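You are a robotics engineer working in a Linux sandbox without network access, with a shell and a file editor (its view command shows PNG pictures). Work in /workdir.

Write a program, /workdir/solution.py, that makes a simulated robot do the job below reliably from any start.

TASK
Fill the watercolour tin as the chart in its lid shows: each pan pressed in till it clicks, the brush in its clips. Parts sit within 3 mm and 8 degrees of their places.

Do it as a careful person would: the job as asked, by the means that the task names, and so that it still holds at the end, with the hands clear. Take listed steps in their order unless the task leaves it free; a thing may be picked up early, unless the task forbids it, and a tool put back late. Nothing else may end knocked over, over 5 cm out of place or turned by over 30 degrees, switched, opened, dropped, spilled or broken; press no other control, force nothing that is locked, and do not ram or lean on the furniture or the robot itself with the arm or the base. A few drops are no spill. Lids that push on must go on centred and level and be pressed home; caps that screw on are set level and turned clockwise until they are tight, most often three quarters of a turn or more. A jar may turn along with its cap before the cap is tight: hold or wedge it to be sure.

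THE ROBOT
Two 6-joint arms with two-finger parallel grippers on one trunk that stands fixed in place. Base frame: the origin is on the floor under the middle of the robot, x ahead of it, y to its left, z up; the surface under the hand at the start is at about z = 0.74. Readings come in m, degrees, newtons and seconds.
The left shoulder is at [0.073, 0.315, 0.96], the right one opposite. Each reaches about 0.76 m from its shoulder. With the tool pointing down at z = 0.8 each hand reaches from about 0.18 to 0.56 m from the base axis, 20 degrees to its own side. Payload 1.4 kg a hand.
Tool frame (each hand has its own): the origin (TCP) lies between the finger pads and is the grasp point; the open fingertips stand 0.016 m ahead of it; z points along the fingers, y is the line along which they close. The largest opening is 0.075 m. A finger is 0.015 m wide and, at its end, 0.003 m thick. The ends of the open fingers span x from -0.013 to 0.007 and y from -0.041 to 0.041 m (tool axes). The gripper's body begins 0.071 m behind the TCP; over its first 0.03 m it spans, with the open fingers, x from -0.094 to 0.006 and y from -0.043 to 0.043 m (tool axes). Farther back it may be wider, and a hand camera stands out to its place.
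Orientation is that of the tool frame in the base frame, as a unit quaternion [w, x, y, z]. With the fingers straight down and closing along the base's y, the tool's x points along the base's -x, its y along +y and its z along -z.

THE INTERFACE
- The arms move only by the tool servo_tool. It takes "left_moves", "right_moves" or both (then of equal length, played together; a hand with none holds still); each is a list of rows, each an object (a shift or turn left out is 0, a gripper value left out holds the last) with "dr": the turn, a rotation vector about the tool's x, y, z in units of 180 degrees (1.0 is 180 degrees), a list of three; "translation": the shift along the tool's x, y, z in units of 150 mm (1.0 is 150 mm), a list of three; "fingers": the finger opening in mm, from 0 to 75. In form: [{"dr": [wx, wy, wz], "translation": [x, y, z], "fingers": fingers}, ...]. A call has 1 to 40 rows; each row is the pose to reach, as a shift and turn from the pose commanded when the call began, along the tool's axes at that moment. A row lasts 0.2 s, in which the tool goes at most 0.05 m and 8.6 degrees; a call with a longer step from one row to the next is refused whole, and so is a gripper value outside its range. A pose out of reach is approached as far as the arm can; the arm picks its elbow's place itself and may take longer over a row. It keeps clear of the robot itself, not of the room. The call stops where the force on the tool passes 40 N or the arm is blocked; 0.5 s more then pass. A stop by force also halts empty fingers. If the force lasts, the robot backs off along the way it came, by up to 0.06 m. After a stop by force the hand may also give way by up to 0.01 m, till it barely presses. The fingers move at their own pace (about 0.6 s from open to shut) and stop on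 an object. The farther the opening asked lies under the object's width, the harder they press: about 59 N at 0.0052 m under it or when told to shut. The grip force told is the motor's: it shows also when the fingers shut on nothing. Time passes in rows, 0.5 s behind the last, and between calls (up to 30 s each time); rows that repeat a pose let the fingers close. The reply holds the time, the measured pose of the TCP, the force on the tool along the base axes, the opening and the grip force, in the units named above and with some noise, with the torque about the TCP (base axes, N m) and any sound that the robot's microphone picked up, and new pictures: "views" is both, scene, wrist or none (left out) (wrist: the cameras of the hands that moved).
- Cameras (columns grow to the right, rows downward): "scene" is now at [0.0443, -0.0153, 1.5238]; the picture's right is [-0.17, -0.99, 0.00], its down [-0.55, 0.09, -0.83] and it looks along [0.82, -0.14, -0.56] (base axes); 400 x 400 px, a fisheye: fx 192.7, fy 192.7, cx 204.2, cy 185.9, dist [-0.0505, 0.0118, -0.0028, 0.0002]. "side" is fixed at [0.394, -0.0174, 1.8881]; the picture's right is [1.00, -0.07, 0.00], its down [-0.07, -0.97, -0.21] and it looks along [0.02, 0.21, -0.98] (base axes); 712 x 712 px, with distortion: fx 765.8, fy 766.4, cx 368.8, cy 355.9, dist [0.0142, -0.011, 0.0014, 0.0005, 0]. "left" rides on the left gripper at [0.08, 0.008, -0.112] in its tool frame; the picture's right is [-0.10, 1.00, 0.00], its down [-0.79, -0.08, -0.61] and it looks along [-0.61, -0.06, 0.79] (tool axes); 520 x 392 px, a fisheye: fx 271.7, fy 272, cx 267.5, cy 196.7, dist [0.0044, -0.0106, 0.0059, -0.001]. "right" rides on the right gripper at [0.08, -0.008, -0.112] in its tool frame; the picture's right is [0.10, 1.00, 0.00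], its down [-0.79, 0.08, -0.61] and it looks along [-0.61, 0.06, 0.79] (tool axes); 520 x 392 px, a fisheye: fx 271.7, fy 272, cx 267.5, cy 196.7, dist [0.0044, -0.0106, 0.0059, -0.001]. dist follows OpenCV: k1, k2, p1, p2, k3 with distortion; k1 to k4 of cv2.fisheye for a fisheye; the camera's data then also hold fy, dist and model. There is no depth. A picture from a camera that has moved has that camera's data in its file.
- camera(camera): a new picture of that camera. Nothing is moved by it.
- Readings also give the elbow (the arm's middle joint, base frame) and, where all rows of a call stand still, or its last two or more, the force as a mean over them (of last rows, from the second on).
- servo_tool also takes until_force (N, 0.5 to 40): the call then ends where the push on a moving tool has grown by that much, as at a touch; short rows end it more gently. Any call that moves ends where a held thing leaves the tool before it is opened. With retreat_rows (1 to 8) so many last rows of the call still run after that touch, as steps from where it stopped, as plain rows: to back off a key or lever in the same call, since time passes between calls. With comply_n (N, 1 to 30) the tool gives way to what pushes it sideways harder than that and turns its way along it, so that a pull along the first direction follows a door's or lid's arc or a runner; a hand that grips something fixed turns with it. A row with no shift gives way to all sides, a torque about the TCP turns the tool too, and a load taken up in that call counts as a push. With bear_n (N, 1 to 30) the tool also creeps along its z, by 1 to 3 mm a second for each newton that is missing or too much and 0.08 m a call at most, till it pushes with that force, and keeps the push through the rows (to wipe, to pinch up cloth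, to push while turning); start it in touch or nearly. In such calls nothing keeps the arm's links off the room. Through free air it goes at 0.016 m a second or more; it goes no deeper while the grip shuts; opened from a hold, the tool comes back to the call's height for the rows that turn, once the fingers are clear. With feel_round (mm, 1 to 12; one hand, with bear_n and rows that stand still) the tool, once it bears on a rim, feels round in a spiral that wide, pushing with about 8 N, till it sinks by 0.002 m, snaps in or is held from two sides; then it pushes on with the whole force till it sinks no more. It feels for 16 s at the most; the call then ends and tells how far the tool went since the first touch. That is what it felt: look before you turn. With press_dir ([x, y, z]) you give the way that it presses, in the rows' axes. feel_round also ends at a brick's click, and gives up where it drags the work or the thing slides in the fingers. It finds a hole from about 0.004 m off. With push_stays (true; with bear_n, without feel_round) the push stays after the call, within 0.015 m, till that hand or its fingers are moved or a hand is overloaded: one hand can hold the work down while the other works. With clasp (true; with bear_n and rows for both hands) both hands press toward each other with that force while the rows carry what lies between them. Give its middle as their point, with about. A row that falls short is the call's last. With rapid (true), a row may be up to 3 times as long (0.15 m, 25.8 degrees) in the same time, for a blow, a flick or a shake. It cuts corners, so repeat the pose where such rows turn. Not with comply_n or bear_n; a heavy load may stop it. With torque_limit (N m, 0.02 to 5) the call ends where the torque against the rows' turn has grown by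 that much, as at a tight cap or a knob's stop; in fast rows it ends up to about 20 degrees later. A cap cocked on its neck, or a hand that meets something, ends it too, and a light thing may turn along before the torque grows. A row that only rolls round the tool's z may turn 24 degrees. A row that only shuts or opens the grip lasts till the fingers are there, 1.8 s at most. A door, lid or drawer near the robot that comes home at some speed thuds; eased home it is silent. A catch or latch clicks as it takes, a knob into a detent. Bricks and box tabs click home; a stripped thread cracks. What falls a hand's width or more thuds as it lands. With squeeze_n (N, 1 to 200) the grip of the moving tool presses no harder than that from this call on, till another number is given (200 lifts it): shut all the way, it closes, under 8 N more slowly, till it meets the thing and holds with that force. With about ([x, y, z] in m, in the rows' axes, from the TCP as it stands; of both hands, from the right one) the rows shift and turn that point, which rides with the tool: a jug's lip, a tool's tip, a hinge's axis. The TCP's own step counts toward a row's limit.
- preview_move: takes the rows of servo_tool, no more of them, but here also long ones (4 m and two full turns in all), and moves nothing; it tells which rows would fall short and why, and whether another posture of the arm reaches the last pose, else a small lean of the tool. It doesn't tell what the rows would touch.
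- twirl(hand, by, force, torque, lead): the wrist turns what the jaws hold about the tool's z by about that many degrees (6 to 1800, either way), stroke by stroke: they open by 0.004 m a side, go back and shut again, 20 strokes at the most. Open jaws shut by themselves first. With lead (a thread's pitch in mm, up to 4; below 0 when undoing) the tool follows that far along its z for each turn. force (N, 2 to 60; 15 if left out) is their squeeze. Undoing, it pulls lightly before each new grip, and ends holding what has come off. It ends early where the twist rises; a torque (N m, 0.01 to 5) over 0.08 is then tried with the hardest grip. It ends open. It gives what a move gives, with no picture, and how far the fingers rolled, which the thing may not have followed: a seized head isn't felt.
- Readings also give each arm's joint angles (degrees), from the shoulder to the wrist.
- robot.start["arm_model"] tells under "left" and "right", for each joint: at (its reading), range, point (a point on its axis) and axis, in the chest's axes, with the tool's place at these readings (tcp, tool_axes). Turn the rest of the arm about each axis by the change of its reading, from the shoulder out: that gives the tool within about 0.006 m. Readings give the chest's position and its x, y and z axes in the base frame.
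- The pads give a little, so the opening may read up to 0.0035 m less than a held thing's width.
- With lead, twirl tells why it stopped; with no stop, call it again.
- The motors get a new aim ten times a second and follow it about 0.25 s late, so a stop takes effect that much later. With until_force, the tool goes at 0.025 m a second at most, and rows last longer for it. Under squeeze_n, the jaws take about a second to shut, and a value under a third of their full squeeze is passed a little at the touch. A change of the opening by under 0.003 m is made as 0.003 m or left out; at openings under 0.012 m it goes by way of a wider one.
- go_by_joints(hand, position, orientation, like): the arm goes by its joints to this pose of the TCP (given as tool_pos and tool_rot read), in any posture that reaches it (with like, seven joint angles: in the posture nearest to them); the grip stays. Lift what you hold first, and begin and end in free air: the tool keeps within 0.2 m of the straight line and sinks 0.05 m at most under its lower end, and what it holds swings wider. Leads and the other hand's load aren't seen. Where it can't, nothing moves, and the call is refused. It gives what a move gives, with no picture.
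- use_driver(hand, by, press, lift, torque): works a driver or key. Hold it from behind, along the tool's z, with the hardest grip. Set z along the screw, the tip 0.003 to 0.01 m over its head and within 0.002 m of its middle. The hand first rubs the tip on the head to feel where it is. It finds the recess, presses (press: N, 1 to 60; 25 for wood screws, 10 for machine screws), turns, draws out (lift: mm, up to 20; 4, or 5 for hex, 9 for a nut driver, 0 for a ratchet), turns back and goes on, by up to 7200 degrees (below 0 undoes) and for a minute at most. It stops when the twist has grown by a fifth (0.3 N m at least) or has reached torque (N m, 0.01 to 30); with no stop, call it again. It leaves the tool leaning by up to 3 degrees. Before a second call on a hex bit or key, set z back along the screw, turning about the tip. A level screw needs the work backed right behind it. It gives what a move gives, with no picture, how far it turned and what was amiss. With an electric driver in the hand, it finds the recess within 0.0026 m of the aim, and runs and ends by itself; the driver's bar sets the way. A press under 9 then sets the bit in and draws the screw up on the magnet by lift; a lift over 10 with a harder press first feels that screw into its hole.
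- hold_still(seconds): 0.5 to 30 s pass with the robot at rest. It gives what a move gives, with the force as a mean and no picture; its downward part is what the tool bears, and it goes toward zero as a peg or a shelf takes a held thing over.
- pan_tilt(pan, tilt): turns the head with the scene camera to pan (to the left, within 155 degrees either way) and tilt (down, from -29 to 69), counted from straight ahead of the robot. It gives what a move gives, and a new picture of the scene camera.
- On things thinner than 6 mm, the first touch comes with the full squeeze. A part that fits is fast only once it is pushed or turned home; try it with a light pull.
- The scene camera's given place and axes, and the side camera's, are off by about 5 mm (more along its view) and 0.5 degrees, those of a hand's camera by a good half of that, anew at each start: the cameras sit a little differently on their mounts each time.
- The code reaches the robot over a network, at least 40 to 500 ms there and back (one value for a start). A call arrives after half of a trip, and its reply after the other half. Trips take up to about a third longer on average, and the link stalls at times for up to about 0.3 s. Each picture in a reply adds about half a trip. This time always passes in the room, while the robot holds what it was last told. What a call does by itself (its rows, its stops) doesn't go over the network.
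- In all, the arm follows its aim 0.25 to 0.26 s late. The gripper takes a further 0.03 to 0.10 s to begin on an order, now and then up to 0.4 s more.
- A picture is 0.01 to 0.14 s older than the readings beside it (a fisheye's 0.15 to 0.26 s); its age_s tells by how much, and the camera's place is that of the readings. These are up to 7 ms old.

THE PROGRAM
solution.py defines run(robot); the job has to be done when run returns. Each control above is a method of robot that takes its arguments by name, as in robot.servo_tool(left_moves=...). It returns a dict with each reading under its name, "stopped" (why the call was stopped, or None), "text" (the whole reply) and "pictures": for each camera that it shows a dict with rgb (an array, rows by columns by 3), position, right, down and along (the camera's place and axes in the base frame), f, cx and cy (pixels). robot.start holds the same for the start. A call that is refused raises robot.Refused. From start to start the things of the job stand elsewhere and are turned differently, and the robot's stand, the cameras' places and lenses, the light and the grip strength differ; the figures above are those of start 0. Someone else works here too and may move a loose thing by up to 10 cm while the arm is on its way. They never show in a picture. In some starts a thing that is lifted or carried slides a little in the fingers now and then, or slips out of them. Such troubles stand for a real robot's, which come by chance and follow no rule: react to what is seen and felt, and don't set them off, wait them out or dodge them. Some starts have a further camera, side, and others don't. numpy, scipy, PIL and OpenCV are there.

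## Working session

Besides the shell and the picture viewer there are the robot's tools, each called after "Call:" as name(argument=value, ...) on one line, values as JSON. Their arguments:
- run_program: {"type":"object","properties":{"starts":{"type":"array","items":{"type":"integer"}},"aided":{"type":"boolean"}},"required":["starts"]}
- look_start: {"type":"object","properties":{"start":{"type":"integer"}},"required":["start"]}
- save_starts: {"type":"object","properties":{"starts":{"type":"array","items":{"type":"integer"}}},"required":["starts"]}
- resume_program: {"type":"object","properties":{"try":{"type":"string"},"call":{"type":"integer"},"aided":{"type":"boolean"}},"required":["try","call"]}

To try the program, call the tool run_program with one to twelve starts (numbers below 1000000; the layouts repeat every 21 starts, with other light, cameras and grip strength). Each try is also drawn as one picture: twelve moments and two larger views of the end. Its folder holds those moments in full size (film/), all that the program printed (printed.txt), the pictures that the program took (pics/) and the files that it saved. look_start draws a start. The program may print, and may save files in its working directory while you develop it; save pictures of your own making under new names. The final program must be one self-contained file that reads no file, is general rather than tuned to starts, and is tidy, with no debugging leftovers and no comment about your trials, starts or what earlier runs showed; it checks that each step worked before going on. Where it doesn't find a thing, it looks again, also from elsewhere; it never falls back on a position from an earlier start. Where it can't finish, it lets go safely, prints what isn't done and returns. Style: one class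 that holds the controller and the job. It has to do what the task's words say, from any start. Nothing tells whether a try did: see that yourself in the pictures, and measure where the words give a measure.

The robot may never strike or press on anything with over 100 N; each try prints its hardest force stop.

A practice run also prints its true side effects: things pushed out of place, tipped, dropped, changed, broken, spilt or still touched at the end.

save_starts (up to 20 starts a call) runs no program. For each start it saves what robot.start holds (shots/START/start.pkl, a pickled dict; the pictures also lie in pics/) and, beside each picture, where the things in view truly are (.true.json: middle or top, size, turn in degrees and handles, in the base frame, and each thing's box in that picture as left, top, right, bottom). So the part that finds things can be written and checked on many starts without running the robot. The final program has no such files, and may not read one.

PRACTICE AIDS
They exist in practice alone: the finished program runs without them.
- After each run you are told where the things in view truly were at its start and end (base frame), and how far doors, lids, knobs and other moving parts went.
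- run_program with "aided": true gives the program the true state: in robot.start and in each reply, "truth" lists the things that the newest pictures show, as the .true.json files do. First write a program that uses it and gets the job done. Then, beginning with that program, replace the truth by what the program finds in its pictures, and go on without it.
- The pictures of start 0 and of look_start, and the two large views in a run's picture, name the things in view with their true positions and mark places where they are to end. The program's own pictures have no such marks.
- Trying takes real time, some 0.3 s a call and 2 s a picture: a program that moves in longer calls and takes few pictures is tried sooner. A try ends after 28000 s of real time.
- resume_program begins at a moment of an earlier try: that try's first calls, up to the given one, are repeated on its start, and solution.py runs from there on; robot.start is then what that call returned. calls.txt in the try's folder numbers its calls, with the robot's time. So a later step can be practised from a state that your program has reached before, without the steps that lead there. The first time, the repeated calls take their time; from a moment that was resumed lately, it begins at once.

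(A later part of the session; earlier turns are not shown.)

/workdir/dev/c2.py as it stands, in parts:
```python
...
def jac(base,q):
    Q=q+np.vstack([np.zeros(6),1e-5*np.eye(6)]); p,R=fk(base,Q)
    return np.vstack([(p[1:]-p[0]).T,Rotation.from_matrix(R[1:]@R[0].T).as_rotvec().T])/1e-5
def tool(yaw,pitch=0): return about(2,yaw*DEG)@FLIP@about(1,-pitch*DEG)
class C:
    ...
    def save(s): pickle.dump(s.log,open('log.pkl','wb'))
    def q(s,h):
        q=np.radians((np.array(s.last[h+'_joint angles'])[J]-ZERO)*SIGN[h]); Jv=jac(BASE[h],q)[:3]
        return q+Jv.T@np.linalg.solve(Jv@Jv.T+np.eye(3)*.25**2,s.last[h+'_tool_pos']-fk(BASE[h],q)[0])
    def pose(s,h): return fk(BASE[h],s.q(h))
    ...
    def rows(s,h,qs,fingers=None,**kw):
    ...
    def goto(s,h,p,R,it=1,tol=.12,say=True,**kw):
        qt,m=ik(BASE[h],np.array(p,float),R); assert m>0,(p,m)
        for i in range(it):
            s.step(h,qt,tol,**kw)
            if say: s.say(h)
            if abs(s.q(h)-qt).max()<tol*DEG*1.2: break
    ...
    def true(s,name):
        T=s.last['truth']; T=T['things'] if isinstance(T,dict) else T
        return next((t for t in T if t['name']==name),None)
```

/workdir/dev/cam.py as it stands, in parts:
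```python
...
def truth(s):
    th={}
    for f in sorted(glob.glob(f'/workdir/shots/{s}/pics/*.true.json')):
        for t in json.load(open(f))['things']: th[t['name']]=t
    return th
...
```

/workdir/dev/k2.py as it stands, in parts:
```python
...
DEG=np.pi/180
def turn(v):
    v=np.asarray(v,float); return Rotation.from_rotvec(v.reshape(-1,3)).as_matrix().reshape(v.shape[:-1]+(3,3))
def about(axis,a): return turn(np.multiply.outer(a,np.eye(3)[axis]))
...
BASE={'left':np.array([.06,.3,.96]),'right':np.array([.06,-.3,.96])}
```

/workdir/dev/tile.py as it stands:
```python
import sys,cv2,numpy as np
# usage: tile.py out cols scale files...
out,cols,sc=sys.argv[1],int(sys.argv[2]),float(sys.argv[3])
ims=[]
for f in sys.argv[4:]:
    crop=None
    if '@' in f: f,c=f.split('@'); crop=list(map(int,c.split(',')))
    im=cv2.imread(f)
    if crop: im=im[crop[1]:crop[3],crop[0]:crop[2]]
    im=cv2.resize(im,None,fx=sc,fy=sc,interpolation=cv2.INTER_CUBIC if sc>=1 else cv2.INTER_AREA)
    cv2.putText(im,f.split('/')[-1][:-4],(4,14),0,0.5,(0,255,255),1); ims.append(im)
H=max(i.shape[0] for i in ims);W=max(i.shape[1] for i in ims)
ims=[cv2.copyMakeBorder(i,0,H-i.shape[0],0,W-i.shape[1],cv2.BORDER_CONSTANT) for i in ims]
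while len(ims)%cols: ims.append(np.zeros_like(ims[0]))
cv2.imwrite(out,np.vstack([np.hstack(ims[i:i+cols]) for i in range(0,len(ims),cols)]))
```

Call:
resume_program(try="runs/009_start26", call=35, aided=true)

```text
start 26: the program ran to its end; ended at 80 s after 22 calls; force stops 0; side effects: none; picture: runs/014_start26/film.png
truly, at the start (base frame, m): watercolour tin middle [0.44, 0.035, 0.746], turned 176.0 degrees; travel brush middle [0.426, -0.17, 0.762], turned -90.0 degrees; gamboge pan middle [0.443, 0.281, 0.754], turned 19.0 degrees; cadmium pan middle [0.574, -0.105, 0.75], turned 157.0 degrees; crimson pan middle [0.495, 0.345, 0.749], turned -54.0 degrees; mauve pan middle [0.579, -0.23, 0.749], turned -5.0 degrees; cobalt pan middle [0.424, 0.197, 0.754], turned 78.0 degrees; viridian pan middle [0.569, 0.301, 0.753], turned 85.0 degrees; umber pan middle [0.473, -0.227, 0.754], turned -42.0 degrees; lampblack pan middle [0.406, 0.33, 0.751], turned 127.0 degrees; pan board middle [0.489, 0.257, 0.744], turned -91.0 degrees; turquoise pan middle [0.526, 0.206, 0.754], turned -91.0 degrees; watercolour tin lid middle [0.435, -0.036, 0.795], turned to 112.0 degrees (shut 0.0, open 112.0); brush board middle [0.488, -0.17, 0.751], turned -90.0 degrees; rose pan middle [0.518, -0.151, 0.754], turned -90.0 degrees
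truly, at the end (base frame, m): watercolour tin middle [0.44, 0.034, 0.746], turned 176.0 degrees; travel brush middle [0.426, -0.17, 0.762], turned -90.0 degrees; gamboge pan middle [0.45, 0.025, 0.751], turned -3.0 degrees; cadmium pan middle [0.574, -0.105, 0.75], turned 157.0 degrees; crimson pan middle [0.495, 0.345, 0.749], turned -54.0 degrees; mauve pan middle [0.579, -0.23, 0.749], turned -5.0 degrees; cobalt pan middle [0.424, 0.197, 0.754], turned 78.0 degrees; viridian pan middle [0.569, 0.301, 0.753], turned 85.0 degrees; umber pan middle [0.473, -0.227, 0.754], turned -42.0 degrees; lampblack pan middle [0.406, 0.33, 0.751], turned 127.0 degrees; watercolour tin lid middle [0.435, -0.036, 0.795], turned to 112.0 degrees (shut 0.0, open 112.0); rose pan middle [0.518, -0.151, 0.754], turned -90.0 degrees; turquoise pan middle [0.526, 0.206, 0.754], turned -91.0 degrees; brush board middle [0.488, -0.17, 0.751], turned -90.0 degrees; pan board middle [0.489, 0.257, 0.744], turned -91.0 degrees; etching paper middle [0.77, 0.19, 0.85], its own corners [[0.695, 0.095, 0.85], [0.845, 0.095, 0.85], [0.845, 0.285, 0.85], [0.695, 0.285, 0.85]], 100% lying open
truly, parts that move: watercolour tin lid turns from 0 (shut) to 112 (open) degrees: 112 at the start, 112 to 112 on the way, 112 at the end
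1 open [ 0.53 -0.05  0.97] [0.8, -0.6, 0.2] [0.45, 0.026, 0.751] -4.0 0 [0.745, 0.757] [0.44, 0.035] 176.0 {}
2 up [ 0.39  0.25 17.19] [-0.6, -0.2, -1.6] [0.45, 0.026, 0.751] -4.0 0 [0.745, 0.757] [0.44, 0.035] 176.0 {}
3 look [30.25 -1.1  33.83] [-7.1, 3.3, 0.6] [0.45, 0.026, 0.751] -4.0 0 [0.745, 0.757] [0.44, 0.035] 176.0 {}
7 near [-1.5   1.82  9.72] [2.7, -1.7, -0.8] [0.45, 0.026, 0.751] -4.0 0 [0.745, 0.757] [0.44, 0.035] 176.0 {}
8 touch [-1.73  1.58  7.36] [-3.6, 2.6, 2.7] [0.45, 0.026, 0.751] -4.0 0 [0.745, 0.757] [0.44, 0.035] 176.0 {}
9 1 [-1.65  1.36  7.08] [-1.1, 1.5, 3.8] [0.45, 0.026, 0.751] -4.0 0 [0.745, 0.757] [0.44, 0.035] 176.0 {}
10 2 [-1.57  1.56  6.8 ] [-2.9, 2.4, 5.4] [0.45, 0.026, 0.751] -4.0 0 [0.745, 0.757] [0.44, 0.035] 176.0 {}
11 3 [-1.79  1.32  6.48] [-2.2, 1.6, 6.8] [0.45, 0.026, 0.751] -4.0 0 [0.745, 0.757] [0.44, 0.035] 176.0 {}
12 4 [-1.83  1.42  6.25] [-2.3, 3.0, 6.6] [0.45, 0.026, 0.751] -4.0 0 [0.745, 0.757] [0.44, 0.035] 176.0 {}
13 6 [-1.9   1.36  5.63] [0.1, 0.1, 9.1] [0.45, 0.026, 0.751] -4.0 0 [0.745, 0.757] [0.44, 0.035] 176.0 {}
14 8 [-2.11  1.31  5.32] [0.4, 0.6, 11.8] [0.45, 0.026, 0.751] -4.0 0 [0.745, 0.757] [0.44, 0.035] 176.0 {}
15 10 [-2.29  1.25  4.78] [-1.3, 1.3, 12.5] [0.45, 0.026, 0.751] -4.0 0 [0.745, 0.757] [0.44, 0.035] 176.0 {}
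16 12 [-2.65  1.29  4.19] [-4.4, 3.5, 15.1] [0.45, 0.026, 0.751] -4.0 0 [0.745, 0.757] [0.44, 0.035] 176.0 {}
17 14 [-2.44  1.7   3.9 ] [-1.1, 0.5, 16.5] [0.45, 0.026, 0.751] -4.0 0 [0.745, 0.757] [0.44, 0.035] 176.0 {}
18 16 [-2.68  1.47  3.15] [-2.2, 1.5, 17.6] [0.45, 0.026, 0.751] -4.0 0 [0.745, 0.757] [0.44, 0.035] 176.0 {}
19 19 [-2.84  1.62  2.67] [-2.8, 1.9, 21.9] [0.45, 0.026, 0.751] -4.0 0 [0.745, 0.757] [0.44, 0.034] 176.0 {}
20 22 [-4.05  2.28  1.17] [-0.3, -0.2, 23.4] [0.45, 0.026, 0.751] -4.0 0 [0.745, 0.757] [0.44, 0.034] 176.0 {}
21 up [-1.81  9.08 18.64] [0.6, -0.3, -2.2] [0.45, 0.025, 0.751] -3.0 0 [0.745, 0.757] [0.44, 0.034] 176.0 {}
22 look [33.29 -2.38 30.21] [-6.6, 3.6, 0.3] [0.45, 0.025, 0.751] -3.0 0 [0.745, 0.757] [0.44, 0.034] 176.0 {}
```

```bash
cd /workdir; cp runs/014_start26/log.pkl dev/log014.pkl; wc -l runs/014_start26/calls.txt; tail -3 runs/014_start26/calls.txt; cat > solution.py <<'E'
import sys
sys.path.insert(0,'/workdir/dev')
from c2 import *
def run(robot):
    g=C(robot); h='left'
    L=pickle.load(open('/workdir/dev/log014.pkl','rb')); g.qc=L[13][2]['qc']; g.qt[h]=q0=g.q(h); base=set(L[13][2])
    K=np.array([80,80,80,10,10,10.]); p0,R=g.pose(h); E=turn(np.radians([1.85,1.3,-2.0])).T
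    def tr(tag):
        r=g.last; t=g.true('gamboge pan'); tin=g.true('watercolour tin')
        print(len(g.log)-1,tag,g.pose(h)[0]*1e3,r['left_contact_force'],t['centre'],t['yaw'],t['tilt'],t['foot_top_z'],tin['centre'][:2],tin['yaw'],{k:r[k] for k in r if k not in base})
    def press(Fs):
        c0=g.qc[h].copy(); Jv=jac(BASE[h],g.q(h))[:3]
        for F in Fs:
            g.rows(h,[c0+Jv.T@[0,0,-F]/K]*3); tr(F)
            if g.last['stopped']: g.qc[h]=g.q(h); break
        else: g.rows(h,[c0]*2)
    try:
        press((8,14,18,21,23,25))
        R=E@tool(-4,15); p=np.array([.4440,.0180,.7705])
        g.goto(h,p+[0,0,.02],R,say=False,fingers=38,it=2); tr('up')
        g.goto(h,p,R,say=False,it=3); g.rows(h,[g.qc[h]]*3,fingers=0,views='wrist'); tr('grip')
        g.goto(h,p+[0,0,.02],R,say=False); tr('lift')
        Rt=about(2,176*DEG); W=np.array([.44,.0345,.74])+Rt@[-.077,.0085,.011]
        for k in range(3):
            p=g.pose(h)[0]+W+[0,0,.012]-g.true('gamboge pan')['centre']; g.goto(h,p,R,it=3,say=False); tr('over')
        print(W*1e3)
        for k in (4,7,9,11,12.5): g.goto(h,p-[0,0,k*1e-3],R,say=False); tr('down')
        press((2,4,6,8,10,12,15,18,21))
        g.rows(h,[g.qc[h]]*3,fingers=38,views='wrist'); tr('open')
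        g.goto(h,p+[0,0,.02],R,say=False,views='wrist'); tr('look')
    finally:
        g.save()
E
```

```text
57 runs/014_start26/calls.txt
55 75.5 s servo_tool
56 77.3 s servo_tool
57 79.7 s servo_tool
```

Call:
resume_program(try="runs/014_start26", call=48, aided=true)

```text
start 26: the program ran to its end; ended at 119 s after 38 calls; force stops 0; side effects: none; picture: runs/015_start26/film.png
truly, at the start (base frame, m): watercolour tin middle [0.44, 0.035, 0.746], turned 176.0 degrees; travel brush middle [0.426, -0.17, 0.762], turned -90.0 degrees; gamboge pan middle [0.443, 0.281, 0.754], turned 19.0 degrees; cadmium pan middle [0.574, -0.105, 0.75], turned 157.0 degrees; crimson pan middle [0.495, 0.345, 0.749], turned -54.0 degrees; mauve pan middle [0.579, -0.23, 0.749], turned -5.0 degrees; cobalt pan middle [0.424, 0.197, 0.754], turned 78.0 degrees; viridian pan middle [0.569, 0.301, 0.753], turned 85.0 degrees; umber pan middle [0.473, -0.227, 0.754], turned -42.0 degrees; lampblack pan middle [0.406, 0.33, 0.751], turned 127.0 degrees; pan board middle [0.489, 0.257, 0.744], turned -91.0 degrees; turquoise pan middle [0.526, 0.206, 0.754], turned -91.0 degrees; watercolour tin lid middle [0.435, -0.036, 0.795], turned to 112.0 degrees (shut 0.0, open 112.0); brush board middle [0.488, -0.17, 0.751], turned -90.0 degrees; rose pan middle [0.518, -0.151, 0.754], turned -90.0 degrees
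truly, at the end (base frame, m): watercolour tin middle [0.44, 0.034, 0.746], turned 176.0 degrees; travel brush middle [0.426, -0.17, 0.762], turned -90.0 degrees; gamboge pan middle [0.516, 0.022, 0.751], turned -4.0 degrees; cadmium pan middle [0.574, -0.105, 0.75], turned 157.0 degrees; crimson pan middle [0.495, 0.345, 0.749], turned -54.0 degrees; mauve pan middle [0.579, -0.23, 0.749], turned -5.0 degrees; cobalt pan middle [0.424, 0.197, 0.754], turned 78.0 degrees; viridian pan middle [0.569, 0.301, 0.753], turned 85.0 degrees; umber pan middle [0.473, -0.227, 0.754], turned -42.0 degrees; lampblack pan middle [0.406, 0.33, 0.751], turned 127.0 degrees; watercolour tin lid middle [0.435, -0.036, 0.795], turned to 112.0 degrees (shut 0.0, open 112.0); rose pan middle [0.518, -0.151, 0.754], turned -90.0 degrees; turquoise pan middle [0.526, 0.206, 0.754], turned -91.0 degrees; brush board middle [0.488, -0.17, 0.751], turned -90.0 degrees; pan board middle [0.489, 0.257, 0.744], turned -91.0 degrees; etching paper middle [0.77, 0.19, 0.85], its own corners [[0.695, 0.095, 0.85], [0.845, 0.095, 0.85], [0.845, 0.285, 0.85], [0.695, 0.285, 0.85]], 100% lying open
truly, parts that move: watercolour tin lid turns from 0 (shut) to 112 (open) degrees: 112 at the start, 112 to 112 on the way, 112 at the end
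751] -4.0 0 [0.745, 0.757] [0.44, 0.034] 176.0 {}
13 grip [446.35  16.93 772.61] [-1.2, 0.3, 1.0] [0.45, 0.026, 0.751] -4.0 0 [0.745, 0.757] [0.44, 0.034] 176.0 {}
14 lift [446.28  17.37 793.04] [1.2, -0.2, -1.4] [0.45, 0.026, 0.77] -4.0 0 [0.764, 0.776] [0.44, 0.035] 176.0 {}
17 over [520.27   7.22 798.09] [0.1, -1.6, 0.9] [0.522, 0.014, 0.776] -4.0 2 [0.769, 0.782] [0.44, 0.035] 176.0 {}
18 over [515.49  13.78 785.97] [-1.5, -0.2, 1.6] [0.516, 0.02, 0.765] -4.0 0 [0.759, 0.771] [0.44, 0.035] 176.0 {}
21 over [508.29  18.72 779.96] [6.8, -4.8, -1.3] [0.508, 0.025, 0.757] -4.0 2 [0.75, 0.763] [0.44, 0.035] 176.0 {}
[516.22  20.65 751.  ]
22 down [514.61  14.61 782.05] [-6.9, 3.5, 1.3] [0.516, 0.021, 0.761] -4.0 0 [0.754, 0.767] [0.44, 0.035] 176.0 {}
23 down [520.46  10.58 785.27] [-6.7, 3.9, -0.6] [0.522, 0.017, 0.763] -4.0 1 [0.757, 0.77] [0.44, 0.035] 176.0 {}
24 down [514.5   14.77 773.68] [0.4, -0.2, 2.2] [0.515, 0.022, 0.753] -4.0 0 [0.746, 0.759] [0.439, 0.034] 176.0 {}
25 down [514.49  14.47 773.93] [-0.3, -0.5, 3.1] [0.516, 0.022, 0.752] -4.0 0 [0.746, 0.758] [0.439, 0.034] 176.0 {}
26 down [514.61  14.83 773.07] [-0.7, 0.3, 5.8] [0.516, 0.022, 0.752] -4.0 0 [0.746, 0.758] [0.439, 0.034] 176.0 {}
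27 2 [514.62  14.77 772.44] [-3.1, 2.5, 7.2] [0.516, 0.021, 0.752] -4.0 0 [0.746, 0.758] [0.439, 0.034] 176.0 {}
28 4 [514.56  14.7  772.09] [1.3, -1.5, 9.3] [0.516, 0.021, 0.752] -4.0 0 [0.746, 0.758] [0.439, 0.034] 176.0 {}
29 6 [514.7   14.83 771.33] [1.3, -0.1, 12.0] [0.516, 0.021, 0.752] -4.0 0 [0.746, 0.758] [0.439, 0.034] 176.0 {}
30 8 [514.48  14.87 770.84] [-0.6, -0.2, 13.9] [0.516, 0.021, 0.752] -4.0 0 [0.746, 0.758] [0.439, 0.034] 176.0 {}
31 10 [514.36  14.89 770.29] [-1.1, -0.3, 13.2] [0.516, 0.022, 0.752] -4.0 0 [0.746, 0.758] [0.439, 0.034] 176.0 {}
32 12 [513.86  14.91 769.5 ] [-0.9, 0.2, 15.6] [0.516, 0.022, 0.752] -4.0 0 [0.746, 0.758] [0.439, 0.034] 176.0 {}
33 15 [513.55  15.26 767.83] [-2.5, 1.1, 18.1] [0.516, 0.022, 0.751] -4.0 0 [0.745, 0.757] [0.439, 0.034] 176.0 {'heard': 'snap'}
34 18 [513.07  14.89 766.86] [-4.9, 2.2, 21.1] [0.516, 0.022, 0.751] -4.0 0 [0.745, 0.757] [0.44, 0.034] 176.0 {}
35 21 [511.74  16.09 764.55] [-1.9, 1.2, 25.3] [0.516, 0.022, 0.751] -4.0 0 [0.745, 0.757] [0.44, 0.034] 176.0 {}
37 open [514.61  14.14 773.5 ] [-0.1, 0.0, 0.1] [0.516, 0.022, 0.751] -4.0 0 [0.745, 0.757] [0.44, 0.034] 176.0 {}
38 look [516.4   15.04 799.25] [0.3, -0.8, -2.5] [0.516, 0.022, 0.751] -4.0 0 [0.745, 0.757] [0.44, 0.034] 176.0 {}
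```

```bash
cd /workdir; cat dev/fing.py | head -30; ls runs/005_start21/pics runs/004_start0/pics | grep png | tr '\n' ' '; python3 dev/tile.py dev/m1.png 3 2 shots/2/pics/000_side.png@420,150,712,400 shots/12/pics/000_side.png@360,130,660,380 shots/10/pics/000_side.png@400,300,700,550
```

```text
import sys; sys.path.insert(0,'dev')
from ef import *
L=pickle.load(open('runs/006_start5/log.pkl','rb'))
ims=[]
for i in (16,17):
    r=L[i][2]; c=Cam(r['pictures']['right']); p=np.array(r['left_tool_pos']);R=q2R(r['left_tool_rot'])
    x,z=np.meshgrid(np.arange(-.07,.03,.00015),np.arange(.035,-.075,-.00015))
    a=c.sample(np.stack([x,0*x-.015,z],-1)@R.T+p); a=(255*(a/255)**.6).astype(np.uint8)
    grid(a,-70,35,1/.15,range(-60,30,10),range(-70,35,10)); ims.append(a)
# own camera, rectified on the plane x=+6mm
Rc=np.array([[-.1,1,0],[-.79,-.08,-.61],[-.61,-.06,.79]]).T
r=L[4][2]; c=Cam(r['pictures']['left']); p=np.array(r['left_tool_pos']);R=q2R(r['left_tool_rot'])
print(r['left_finger_gap'],(c.pos-p)@R,R.T@c.R)
y,z=np.meshgrid(np.arange(-.055,.055,.00015),np.arange(.035,-.075,-.00015))
a=c.sample(np.stack([0*y+.006,y,z],-1)@R.T+p); a=(255*(a/255)**.6).astype(np.uint8)
grid(a,-55,35,1/.15,range(-50,55,10),range(-70,35,10)); ims.append(a)
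cv2.imwrite('dev/t.png',np.hstack(ims)[...,::-1])
000_left.png 000_right.png 000_scene.png 000_side.png 001_scene.png 003_left.png 004_left.png 006_left.png 007_left.png 008_left.png 010_left.png 011_left.png 013_left.png 013_scene.png 015_left.png 017_left.png 018_side.png 020_right.png 022_right.png 000_left.png 000_right.png 000_scene.png 000_side.png 066_left.png 068_left.png 069_left.png 071_left.png 072_left.png 074_left.png 075_left.png 077_left.png 078_left.png 079_left.png 081_left.png 085_right.png 086_right.png 088_right.png 089_right.png 
```

View /workdir/dev/m1.png

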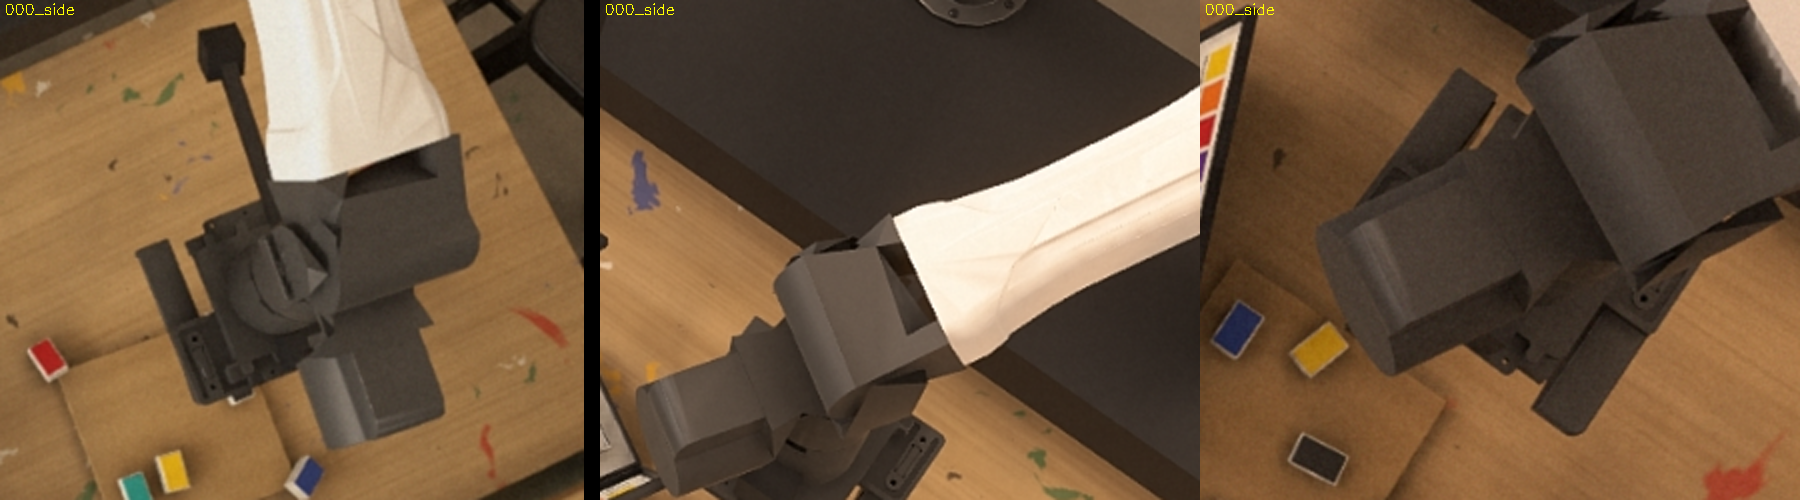

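```bash
cd /workdir; export OMP_NUM_THREADS=1; cat > dev/p1.py <<'E'
from types import SimpleNamespace

import cv2
import numpy as np
from scipy.ndimage import label
from scipy.spatial.transform import Rotation
from scipy.special import ndtr

DEG = np.pi / 180
UP = np.array([0.0, 0.0, 1.0])
TABLE = 0.74
SAFE_HEIGHT = 0.872


# ---------------------------------------------------------------- geometry

def frame(rotation=np.eye(3), origin=(0, 0, 0)):
    """Homogeneous transform(s) from rotation(s) and origin(s)."""
    rotation, origin = np.asarray(rotation, float), np.asarray(origin, float)
    T = np.zeros(np.broadcast_shapes(rotation.shape[:-2], origin.shape[:-1]) + (4, 4))
    T[..., :3, :3], T[..., :3, 3], T[..., 3, 3] = rotation, origin, 1
    return T


def shift(origin):
    return frame(origin=origin)


def spin(axis, angle):
    """Rotation(s) about a coordinate axis."""
    angle = np.asarray(angle, float)
    T = np.tile(np.eye(4), angle.shape + (1, 1))
    i, j = (axis + 1) % 3, (axis + 2) % 3
    T[..., i, i] = T[..., j, j] = np.cos(angle)
    T[..., j, i], T[..., i, j] = np.sin(angle), -np.sin(angle)
    return T


def twist(x):
    """Transform(s) from six numbers: a rotation vector and a shift."""
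    x = np.asarray(x, float)
    turns = Rotation.from_rotvec(x[..., :3].reshape(-1, 3)).as_matrix()
    return frame(turns.reshape(x.shape[:-1] + (3, 3)), x[..., 3:])


def untwist(T):
    turns = Rotation.from_matrix(T[..., :3, :3].reshape(-1, 3, 3)).as_rotvec()
    return np.concatenate([turns.reshape(T.shape[:-2] + (3,)), T[..., :3, 3]], -1)


def inverse(T):
    back = np.swapaxes(T[..., :3, :3], -1, -2)
    return frame(back, -(back @ T[..., :3, 3:])[..., 0])


def apply(T, points):
    """Points (n, 3) through transform(s) T."""
    return np.asarray(points, float) @ np.swapaxes(T[..., :3, :3], -1, -2) + T[..., None, :3, 3]


def place(T):
    return T[..., :3, 3]


def norm(v):
    return np.linalg.norm(v, axis=-1)


def unit(v):
    return v / (norm(v)[..., None] + 1e-12)


def grid(*axes):
    """All combinations of the values given, one a row."""
    return np.stack(np.meshgrid(*axes, indexing="ij"), -1).reshape(-1, len(axes)).astype(float)


# ---------------------------------------------------------------- the arms

DOWN = frame(np.diag([-1, 1, -1]))
SHOULDER = {"left": (0.06, 0.3, 0), "right": (0.06, -0.3, 0)}
JOINT_SIGN = {"left": np.array([-1, 1, 1, 1, 1, 1]), "right": np.array([1, 1, 1, 1, -1, -1])}
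JOINT_ZERO = np.array([0, 0, 90, 90, 90, 0])
JOINT_LOW = np.array([-100, -88, -64, -178, -88, -118]) * DEG
JOINT_HIGH = np.array([100, 118, 85, -2, 88, 118]) * DEG
STIFFNESS = np.array([80, 80, 80, 10, 10, 10])
HIP, UPPER_ARM, FOREARM, WRIST_DROP = 0.02, 0.264, (0.245, 0, 0.06), 0.074
WRIST_TO_TOOL = (0.044, 0, 0.1664)


def forward(base, q):
    """Tool pose(s) for joint angles q."""
    T = base @ spin(2, q[..., 0]) @ shift((HIP, 0, 0)) @ spin(1, q[..., 1]) @ shift((0, 0, UPPER_ARM))
    T = T @ spin(1, q[..., 2]) @ shift(FOREARM) @ spin(1, q[..., 3]) @ shift((0, 0, -WRIST_DROP))
    return T @ spin(0, q[..., 4]) @ spin(2, q[..., 5]) @ DOWN @ shift(WRIST_TO_TOOL)


def backward(base, T):
    """Joint angles for tool pose(s) T, and how far they stay from the limits."""
    wrist = inverse(base) @ T @ shift(np.negative(WRIST_TO_TOOL)) @ DOWN
    x, y, z = np.moveaxis(place(wrist), -1, 0)
    swing = np.arctan2(y, x)
    M = spin(2, -swing) @ wrist
    lean = np.arctan2(M[..., 0, 2], M[..., 2, 2])
    out, z = np.hypot(x, y) - HIP + WRIST_DROP * np.sin(lean), z + WRIST_DROP * np.cos(lean)
    fore = np.hypot(FOREARM[0], FOREARM[2])
    bend = np.arccos(np.clip((out ** 2 + z ** 2 - UPPER_ARM ** 2 - fore ** 2) / (2 * UPPER_ARM * fore), -1, 1))
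    lift = np.arctan2(out, z) - np.arctan2(fore * np.sin(bend), UPPER_ARM + fore * np.cos(bend))
    elbow = bend - np.arctan2(FOREARM[0], FOREARM[2])
    q = np.stack([swing, lift, elbow, lean - lift - elbow, -np.arcsin(np.clip(M[..., 1, 2], -1, 1)),
                  np.arctan2(M[..., 1, 0], M[..., 1, 1])], -1)
    return q, np.minimum(q - JOINT_LOW, JOINT_HIGH - q).min(-1)


def jacobian(base, q):
    """How the tool point moves with each joint."""
    points = place(forward(base, q + np.vstack([np.zeros(6), 1e-5 * np.eye(6)])))
    return (points[1:] - points[0]).T / 1e-5


def hand_balls(gap):
    """The hand as balls in the tool frame: centres and radii."""
    balls = []
    for z in (0.016, 0.011, 0.004, -0.005, -0.016, -0.03, -0.045, -0.06):
        thick = np.interp(-z, (-0.016, 0.01, 0.05), (0.0025, 0.0065, 0.02))
        back = z - 0.02
        for x in np.linspace(back + thick / 2, 0.0065 - thick / 2, 3 if z > 0.01 else 5):
            balls += [(x, side * (gap + thick) / 2, z - thick / 2, thick / 2 + 0.0004) for side in (-1, 1)]
    balls += [(x, y, -0.088, 0.019) for x in (-0.078, -0.055, -0.032, -0.009) for y in (-0.03, 0, 0.03)]
    balls += [(-0.044, 0, -0.125, 0.052), (-0.044, 0, -0.19, 0.06), (0.02, 0, -0.125, 0.012),
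              (0.05, 0, -0.125, 0.012), (0.087, 0, -0.121, 0.024)]
    return np.array(balls)


def clearance(poses, balls, boxes):
    """The least distance from balls carried at each pose to any of the boxes (pose, half size)."""
    centres = apply(poses, balls[:, :3])
    least = np.full(centres.shape[:-1], np.inf)
    for pose, half in boxes:
        d = np.abs((centres - place(pose)) @ pose[:3, :3]) - half
        least = np.minimum(least, norm(np.maximum(d, 0)) + np.minimum(d.max(-1), 0))
    return (least - balls[:, 3]).min(-1)


LID = shift((0, 0.046, 0.013)) @ spin(0, 68 * DEG)


def tin_boxes(tin):
    """The tin's tray and lid as boxes."""
    return [(tin @ shift((0, 0, 0.0065)), np.array([0.103, 0.0465, 0.0065])),
            (tin @ LID @ shift((0, 0.047, -0.004)), np.array([0.103, 0.047, 0.005]))]
E
cat > dev/rec.py <<'E'
import pickle,cv2,numpy as np,copy,time
def pack(r):
    r=dict(r); P={}
    for k,p in (r.get('pictures') or {}).items():
        p=dict(p); p['png']=cv2.imencode('.png',p.pop('rgb'),[cv2.IMWRITE_PNG_COMPRESSION,1])[1]; P[k]=p
    r['pictures']=P; return r
def unpack(r):
    r=dict(r); r['pictures']={k:dict(p,rgb=cv2.imdecode(p['png'],1)) for k,p in r['pictures'].items()}; return r
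class Rec:
    def __init__(s,robot,strip=False):
        s.r=robot; s.Refused=robot.Refused; s.f=open('log.pkl','wb'); s.n=0; s.strip=strip; s.note={}; s.hook=None
        pickle.dump(('start',{},pack(robot.start),{}),s.f); s.start=robot.start; s.last=robot.start
    def __getattr__(s,name):
        def call(**kw):
            try: r=getattr(s.r,name)(**kw)
            except s.Refused as e:
                pickle.dump((name,kw,{'refused':str(e),'pictures':{}},{}),s.f); s.n+=1; raise
            s.n+=1; s.last=r; pickle.dump((name,kw,pack(r),s.hook() if s.hook else {}),s.f); s.f.flush(); return r
        return call
def load(run):
    L=[]; f=open(run+'/log.pkl','rb')
    while True:
        try: L.append(pickle.load(f))
        except EOFError: return L
E
cat > dev/collect.py <<'E'
from p1 import *
np.set_printoptions(suppress=True,linewidth=220,precision=2)
JJ=[0,1,3,4,5,6]
class G:
    def __init__(s,r):
        s.r=r; s.last=r.start; s.base={h:shift(np.add(SHOULDER[h],(0,0,.96))) for h in SHOULDER}; s.qc={}; s.tag=''
        s.lag={h:np.radians([[-.5,-1.5,-1.2,-1.3,-1.,-.85],[.5,1.5,.9,1.1,.9,.85]]) for h in SHOULDER}
        r.hook=lambda:dict(qc={h:v.copy() for h,v in s.qc.items()},tag=s.tag)
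    def q(s,h): return np.radians((np.array(s.last[h+'_joint angles'])[JJ]-JOINT_ZERO)*JOINT_SIGN[h])
    def home(s,h,q):
        T=forward(s.base[h],q); s.qc[h]=q.copy(); o=Rotation.from_matrix(T[:3,:3]).as_quat()
        s.last=s.r.go_by_joints(hand=h,position=place(T).tolist(),orientation=np.roll(o,1).tolist())
    def rows(s,h,qs,fingers=None,**kw):
        Q=[s.qc[h]]
        for q in qs:
            a=Q[-1]; T=forward(s.base[h],np.linspace(a,q,9)); d=untwist(inverse(T[:-1])@T[1:])
            n=int(8*max(norm(d[:,3:]).max()/.046,norm(d[:,:3]).max()/DEG/8))+1; Q+=list(np.linspace(a,q,n+1)[1:])
        Q=np.array(Q)
        for i in range(0,len(Q)-1,40):
            T=forward(s.base[h],Q[i:i+41]); d=untwist(inverse(T[0])@T[1:]); end=i+41>=len(Q)
            rows=[dict(dr=(x[:3]/np.pi).tolist(),translation=(x[3:]/.15).tolist(),**({} if fingers is None else dict(fingers=fingers))) for x in d]
            s.qc[h]=Q[i:i+41][-1]; s.last=s.r.servo_tool(**{h+'_moves':rows},**(kw if end else {}))
            assert not s.last['stopped'],s.last['stopped']
    def up(s,h,q):
        Q=q-np.outer(np.arange(60)*DEG,np.eye(6)[1]); B=hand_balls(.05)
        return Q[np.argmax((apply(forward(s.base[h],Q),B[:,:3])[...,2]-B[:,3]).min(1)>SAFE_HEIGHT)]
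    def travel(s,h,q,**kw):
        a=s.q(h); ua,ub=s.up(h,a),s.up(h,q); path=[a]+[s.up(h,x) for x in np.linspace(ua,ub,5)]+[q]; out=[]; lag=s.qc[h]-a
        for u,v in zip(path,path[1:]):
            if abs(u-v).max()<1e-6: continue
            lag=np.where(abs(v-u)>.2*DEG,s.lag[h][(v>u).astype(int),np.arange(6)],lag); out.append(v+lag)
        s.rows(h,out+out[-1:]*2,**kw)
    def step(s,h,qt,n,**kw):
        q=s.q(h); e=qt-q; L=s.lag[h]; lag=np.where(abs(e)>.05*DEG,L[(e>0).astype(int),np.arange(6)],L.mean(0))
        s.rows(h,list(np.linspace(q,qt,n+1)[1:]+lag)+[qt+lag]*2,**kw)
def run(robot):
    g=G(robot); rng=np.random.default_rng(int(abs(robot.start['right_tool_pos'][1])*1e4))
    park={h:np.radians([s*42,5,12,-17,0,0]) for h,s in(('left',1),('right',-1))}
    for h in park:
        g.home(h,g.q(h)); g.travel(h,park[h],fingers=75)
    g.tag='scene'; g.last=robot.pan_tilt(pan=0,tilt=62); T={t['name']:t for t in robot.start['truth']+g.last['truth']}
    pose=lambda t:shift(t['centre'])@spin(2,t['yaw']*DEG)
    tin=pose(T['watercolour tin']); tin[2,3]=TABLE
    boxes=tin_boxes(tin)+[(shift((.5,0,.667)),np.array([1,1,.1])),(shift((.85,0,.75)),np.array([.2,1,.1]))]
    pans=[t for n,t in T.items() if n.endswith(' pan')]
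    for h,sg in(('left',1),('right',-1)):
        def view(make,tag,gap=42,margin=.018):
            for _ in range(300):
                q,m=backward(g.base[h],make())
                if m>6*DEG and clearance(forward(g.base[h],np.linspace(q,g.up(h,q),8)),hand_balls(gap*1e-3),boxes).min()>margin:
                    g.tag=tag; g.travel(h,q,fingers=gap,views='wrist'); return q
        def tool(p,yaw,pitch): return shift(p)@spin(2,yaw)@DOWN@spin(1,-pitch*DEG)
        U=rng.uniform
        q=view(lambda:tool((.36,sg*.36,.87),0,10),'finger',75)
        for gap in(20,45): g.rows(h,[g.qc[h]]*4,fingers=gap,views='wrist')
        mine=[t for t in pans if t['centre'][1]*sg>tin[1,3]*sg]; mid=np.mean([t['centre'] for t in mine],0)
        def look(at,d):
            R=tool((0,0,0),U(-2,2),U(-20,25)); return shift(at+R[:3,:3]@[.06*d/.25,0,-1*d]*1+R[:3,:3]@[.03,0,.112])@R
        for k in range(3): view(lambda:look(mid+[U(-.03,.03),U(-.03,.03),0],U(.22,.27)),'survey')
        for t in mine+[T['travel brush']]*(2*(sg<0)):
            q=view(lambda:tool(np.add(t['centre'],(0,0,U(.05,.065))),t['yaw']*DEG+np.pi*rng.integers(2),U(0,35)),'close')
        for k in range(5): view(lambda:look(place(tin)+[U(-.03,.03),U(-.03,.03),0],U(.2,.28)),'tin')
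        for k in range(3):
            q=view(lambda:tin@tool((U(-.077,.077),.009,U(.05,.06)),np.pi*rng.integers(2),U(0,35)),'well',30,.012)
            if q is not None:
                g.tag='step'
                for j in range(4): g.step(h,q+U(-1,1,6)*DEG*[.5,.6,.6,1,1,1]*(U(size=6)>.3),1+j%2*2)
        g.tag='park'; g.travel(h,park[h])
E
cat > solution.py <<'E'
import sys
sys.path.insert(0,'/workdir/dev')
import rec,collect
def run(robot): collect.run(rec.Rec(robot))
E
cat > dev/fake.py <<'E'
import sys; sys.path.insert(0,'/workdir/dev')
from p1 import *
import pickle,cam
class Fake:
    Refused=KeyError
    def __init__(s,n):
        s.start=pickle.load(open(f'/workdir/shots/{n}/start.pkl','rb')); s.start['truth']=list(cam.truth(n).values()); s.r=dict(s.start); s.T={}; s.n=0; s.rows=0; s.pics=0
    def set(s,h,T):
        q,m=backward(shift(np.add(SHOULDER[h],(0,0,.96))),T); assert m>0,(np.degrees(q),m)
        s.T[h]=T; s.r={**s.r,h+'_joint angles':np.insert(np.degrees(q)*JOINT_SIGN[h]+JOINT_ZERO,2,0),'stopped':None}
    def go_by_joints(s,hand,position,orientation): s.set(hand,frame(Rotation.from_quat(np.roll(orientation,-1)).as_matrix(),position)); return s.r
    def pan_tilt(s,**k): return s.r
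    def servo_tool(s,**k):
        s.n+=1; s.pics+='views' in k
        for h in SHOULDER:
            T=s.T.get(h)
            for w in k.get(h+'_moves',[]):
                N=T@twist(np.r_[np.multiply(w['dr'],np.pi),np.multiply(w['translation'],.15)]); d=untwist(inverse(s.T[h])@N); assert norm(d[:3])<8.6*DEG and norm(d[3:])<.05; s.set(h,N); s.rows+=1
        return s.r
if __name__=='__main__':
    import collect
    for n in (6,7,9,13,15,16,1,20):
        f=Fake(n); collect.run(f); print(n,f.n,f.rows,f.pics)
E
python3 dev/fake.py
```

```text
6 67 648 39
7 64 652 36
9 68 826 40
13 67 717 39
15 67 755 39
16 65 656 37
1 52 695 36
20 49 552 33
```

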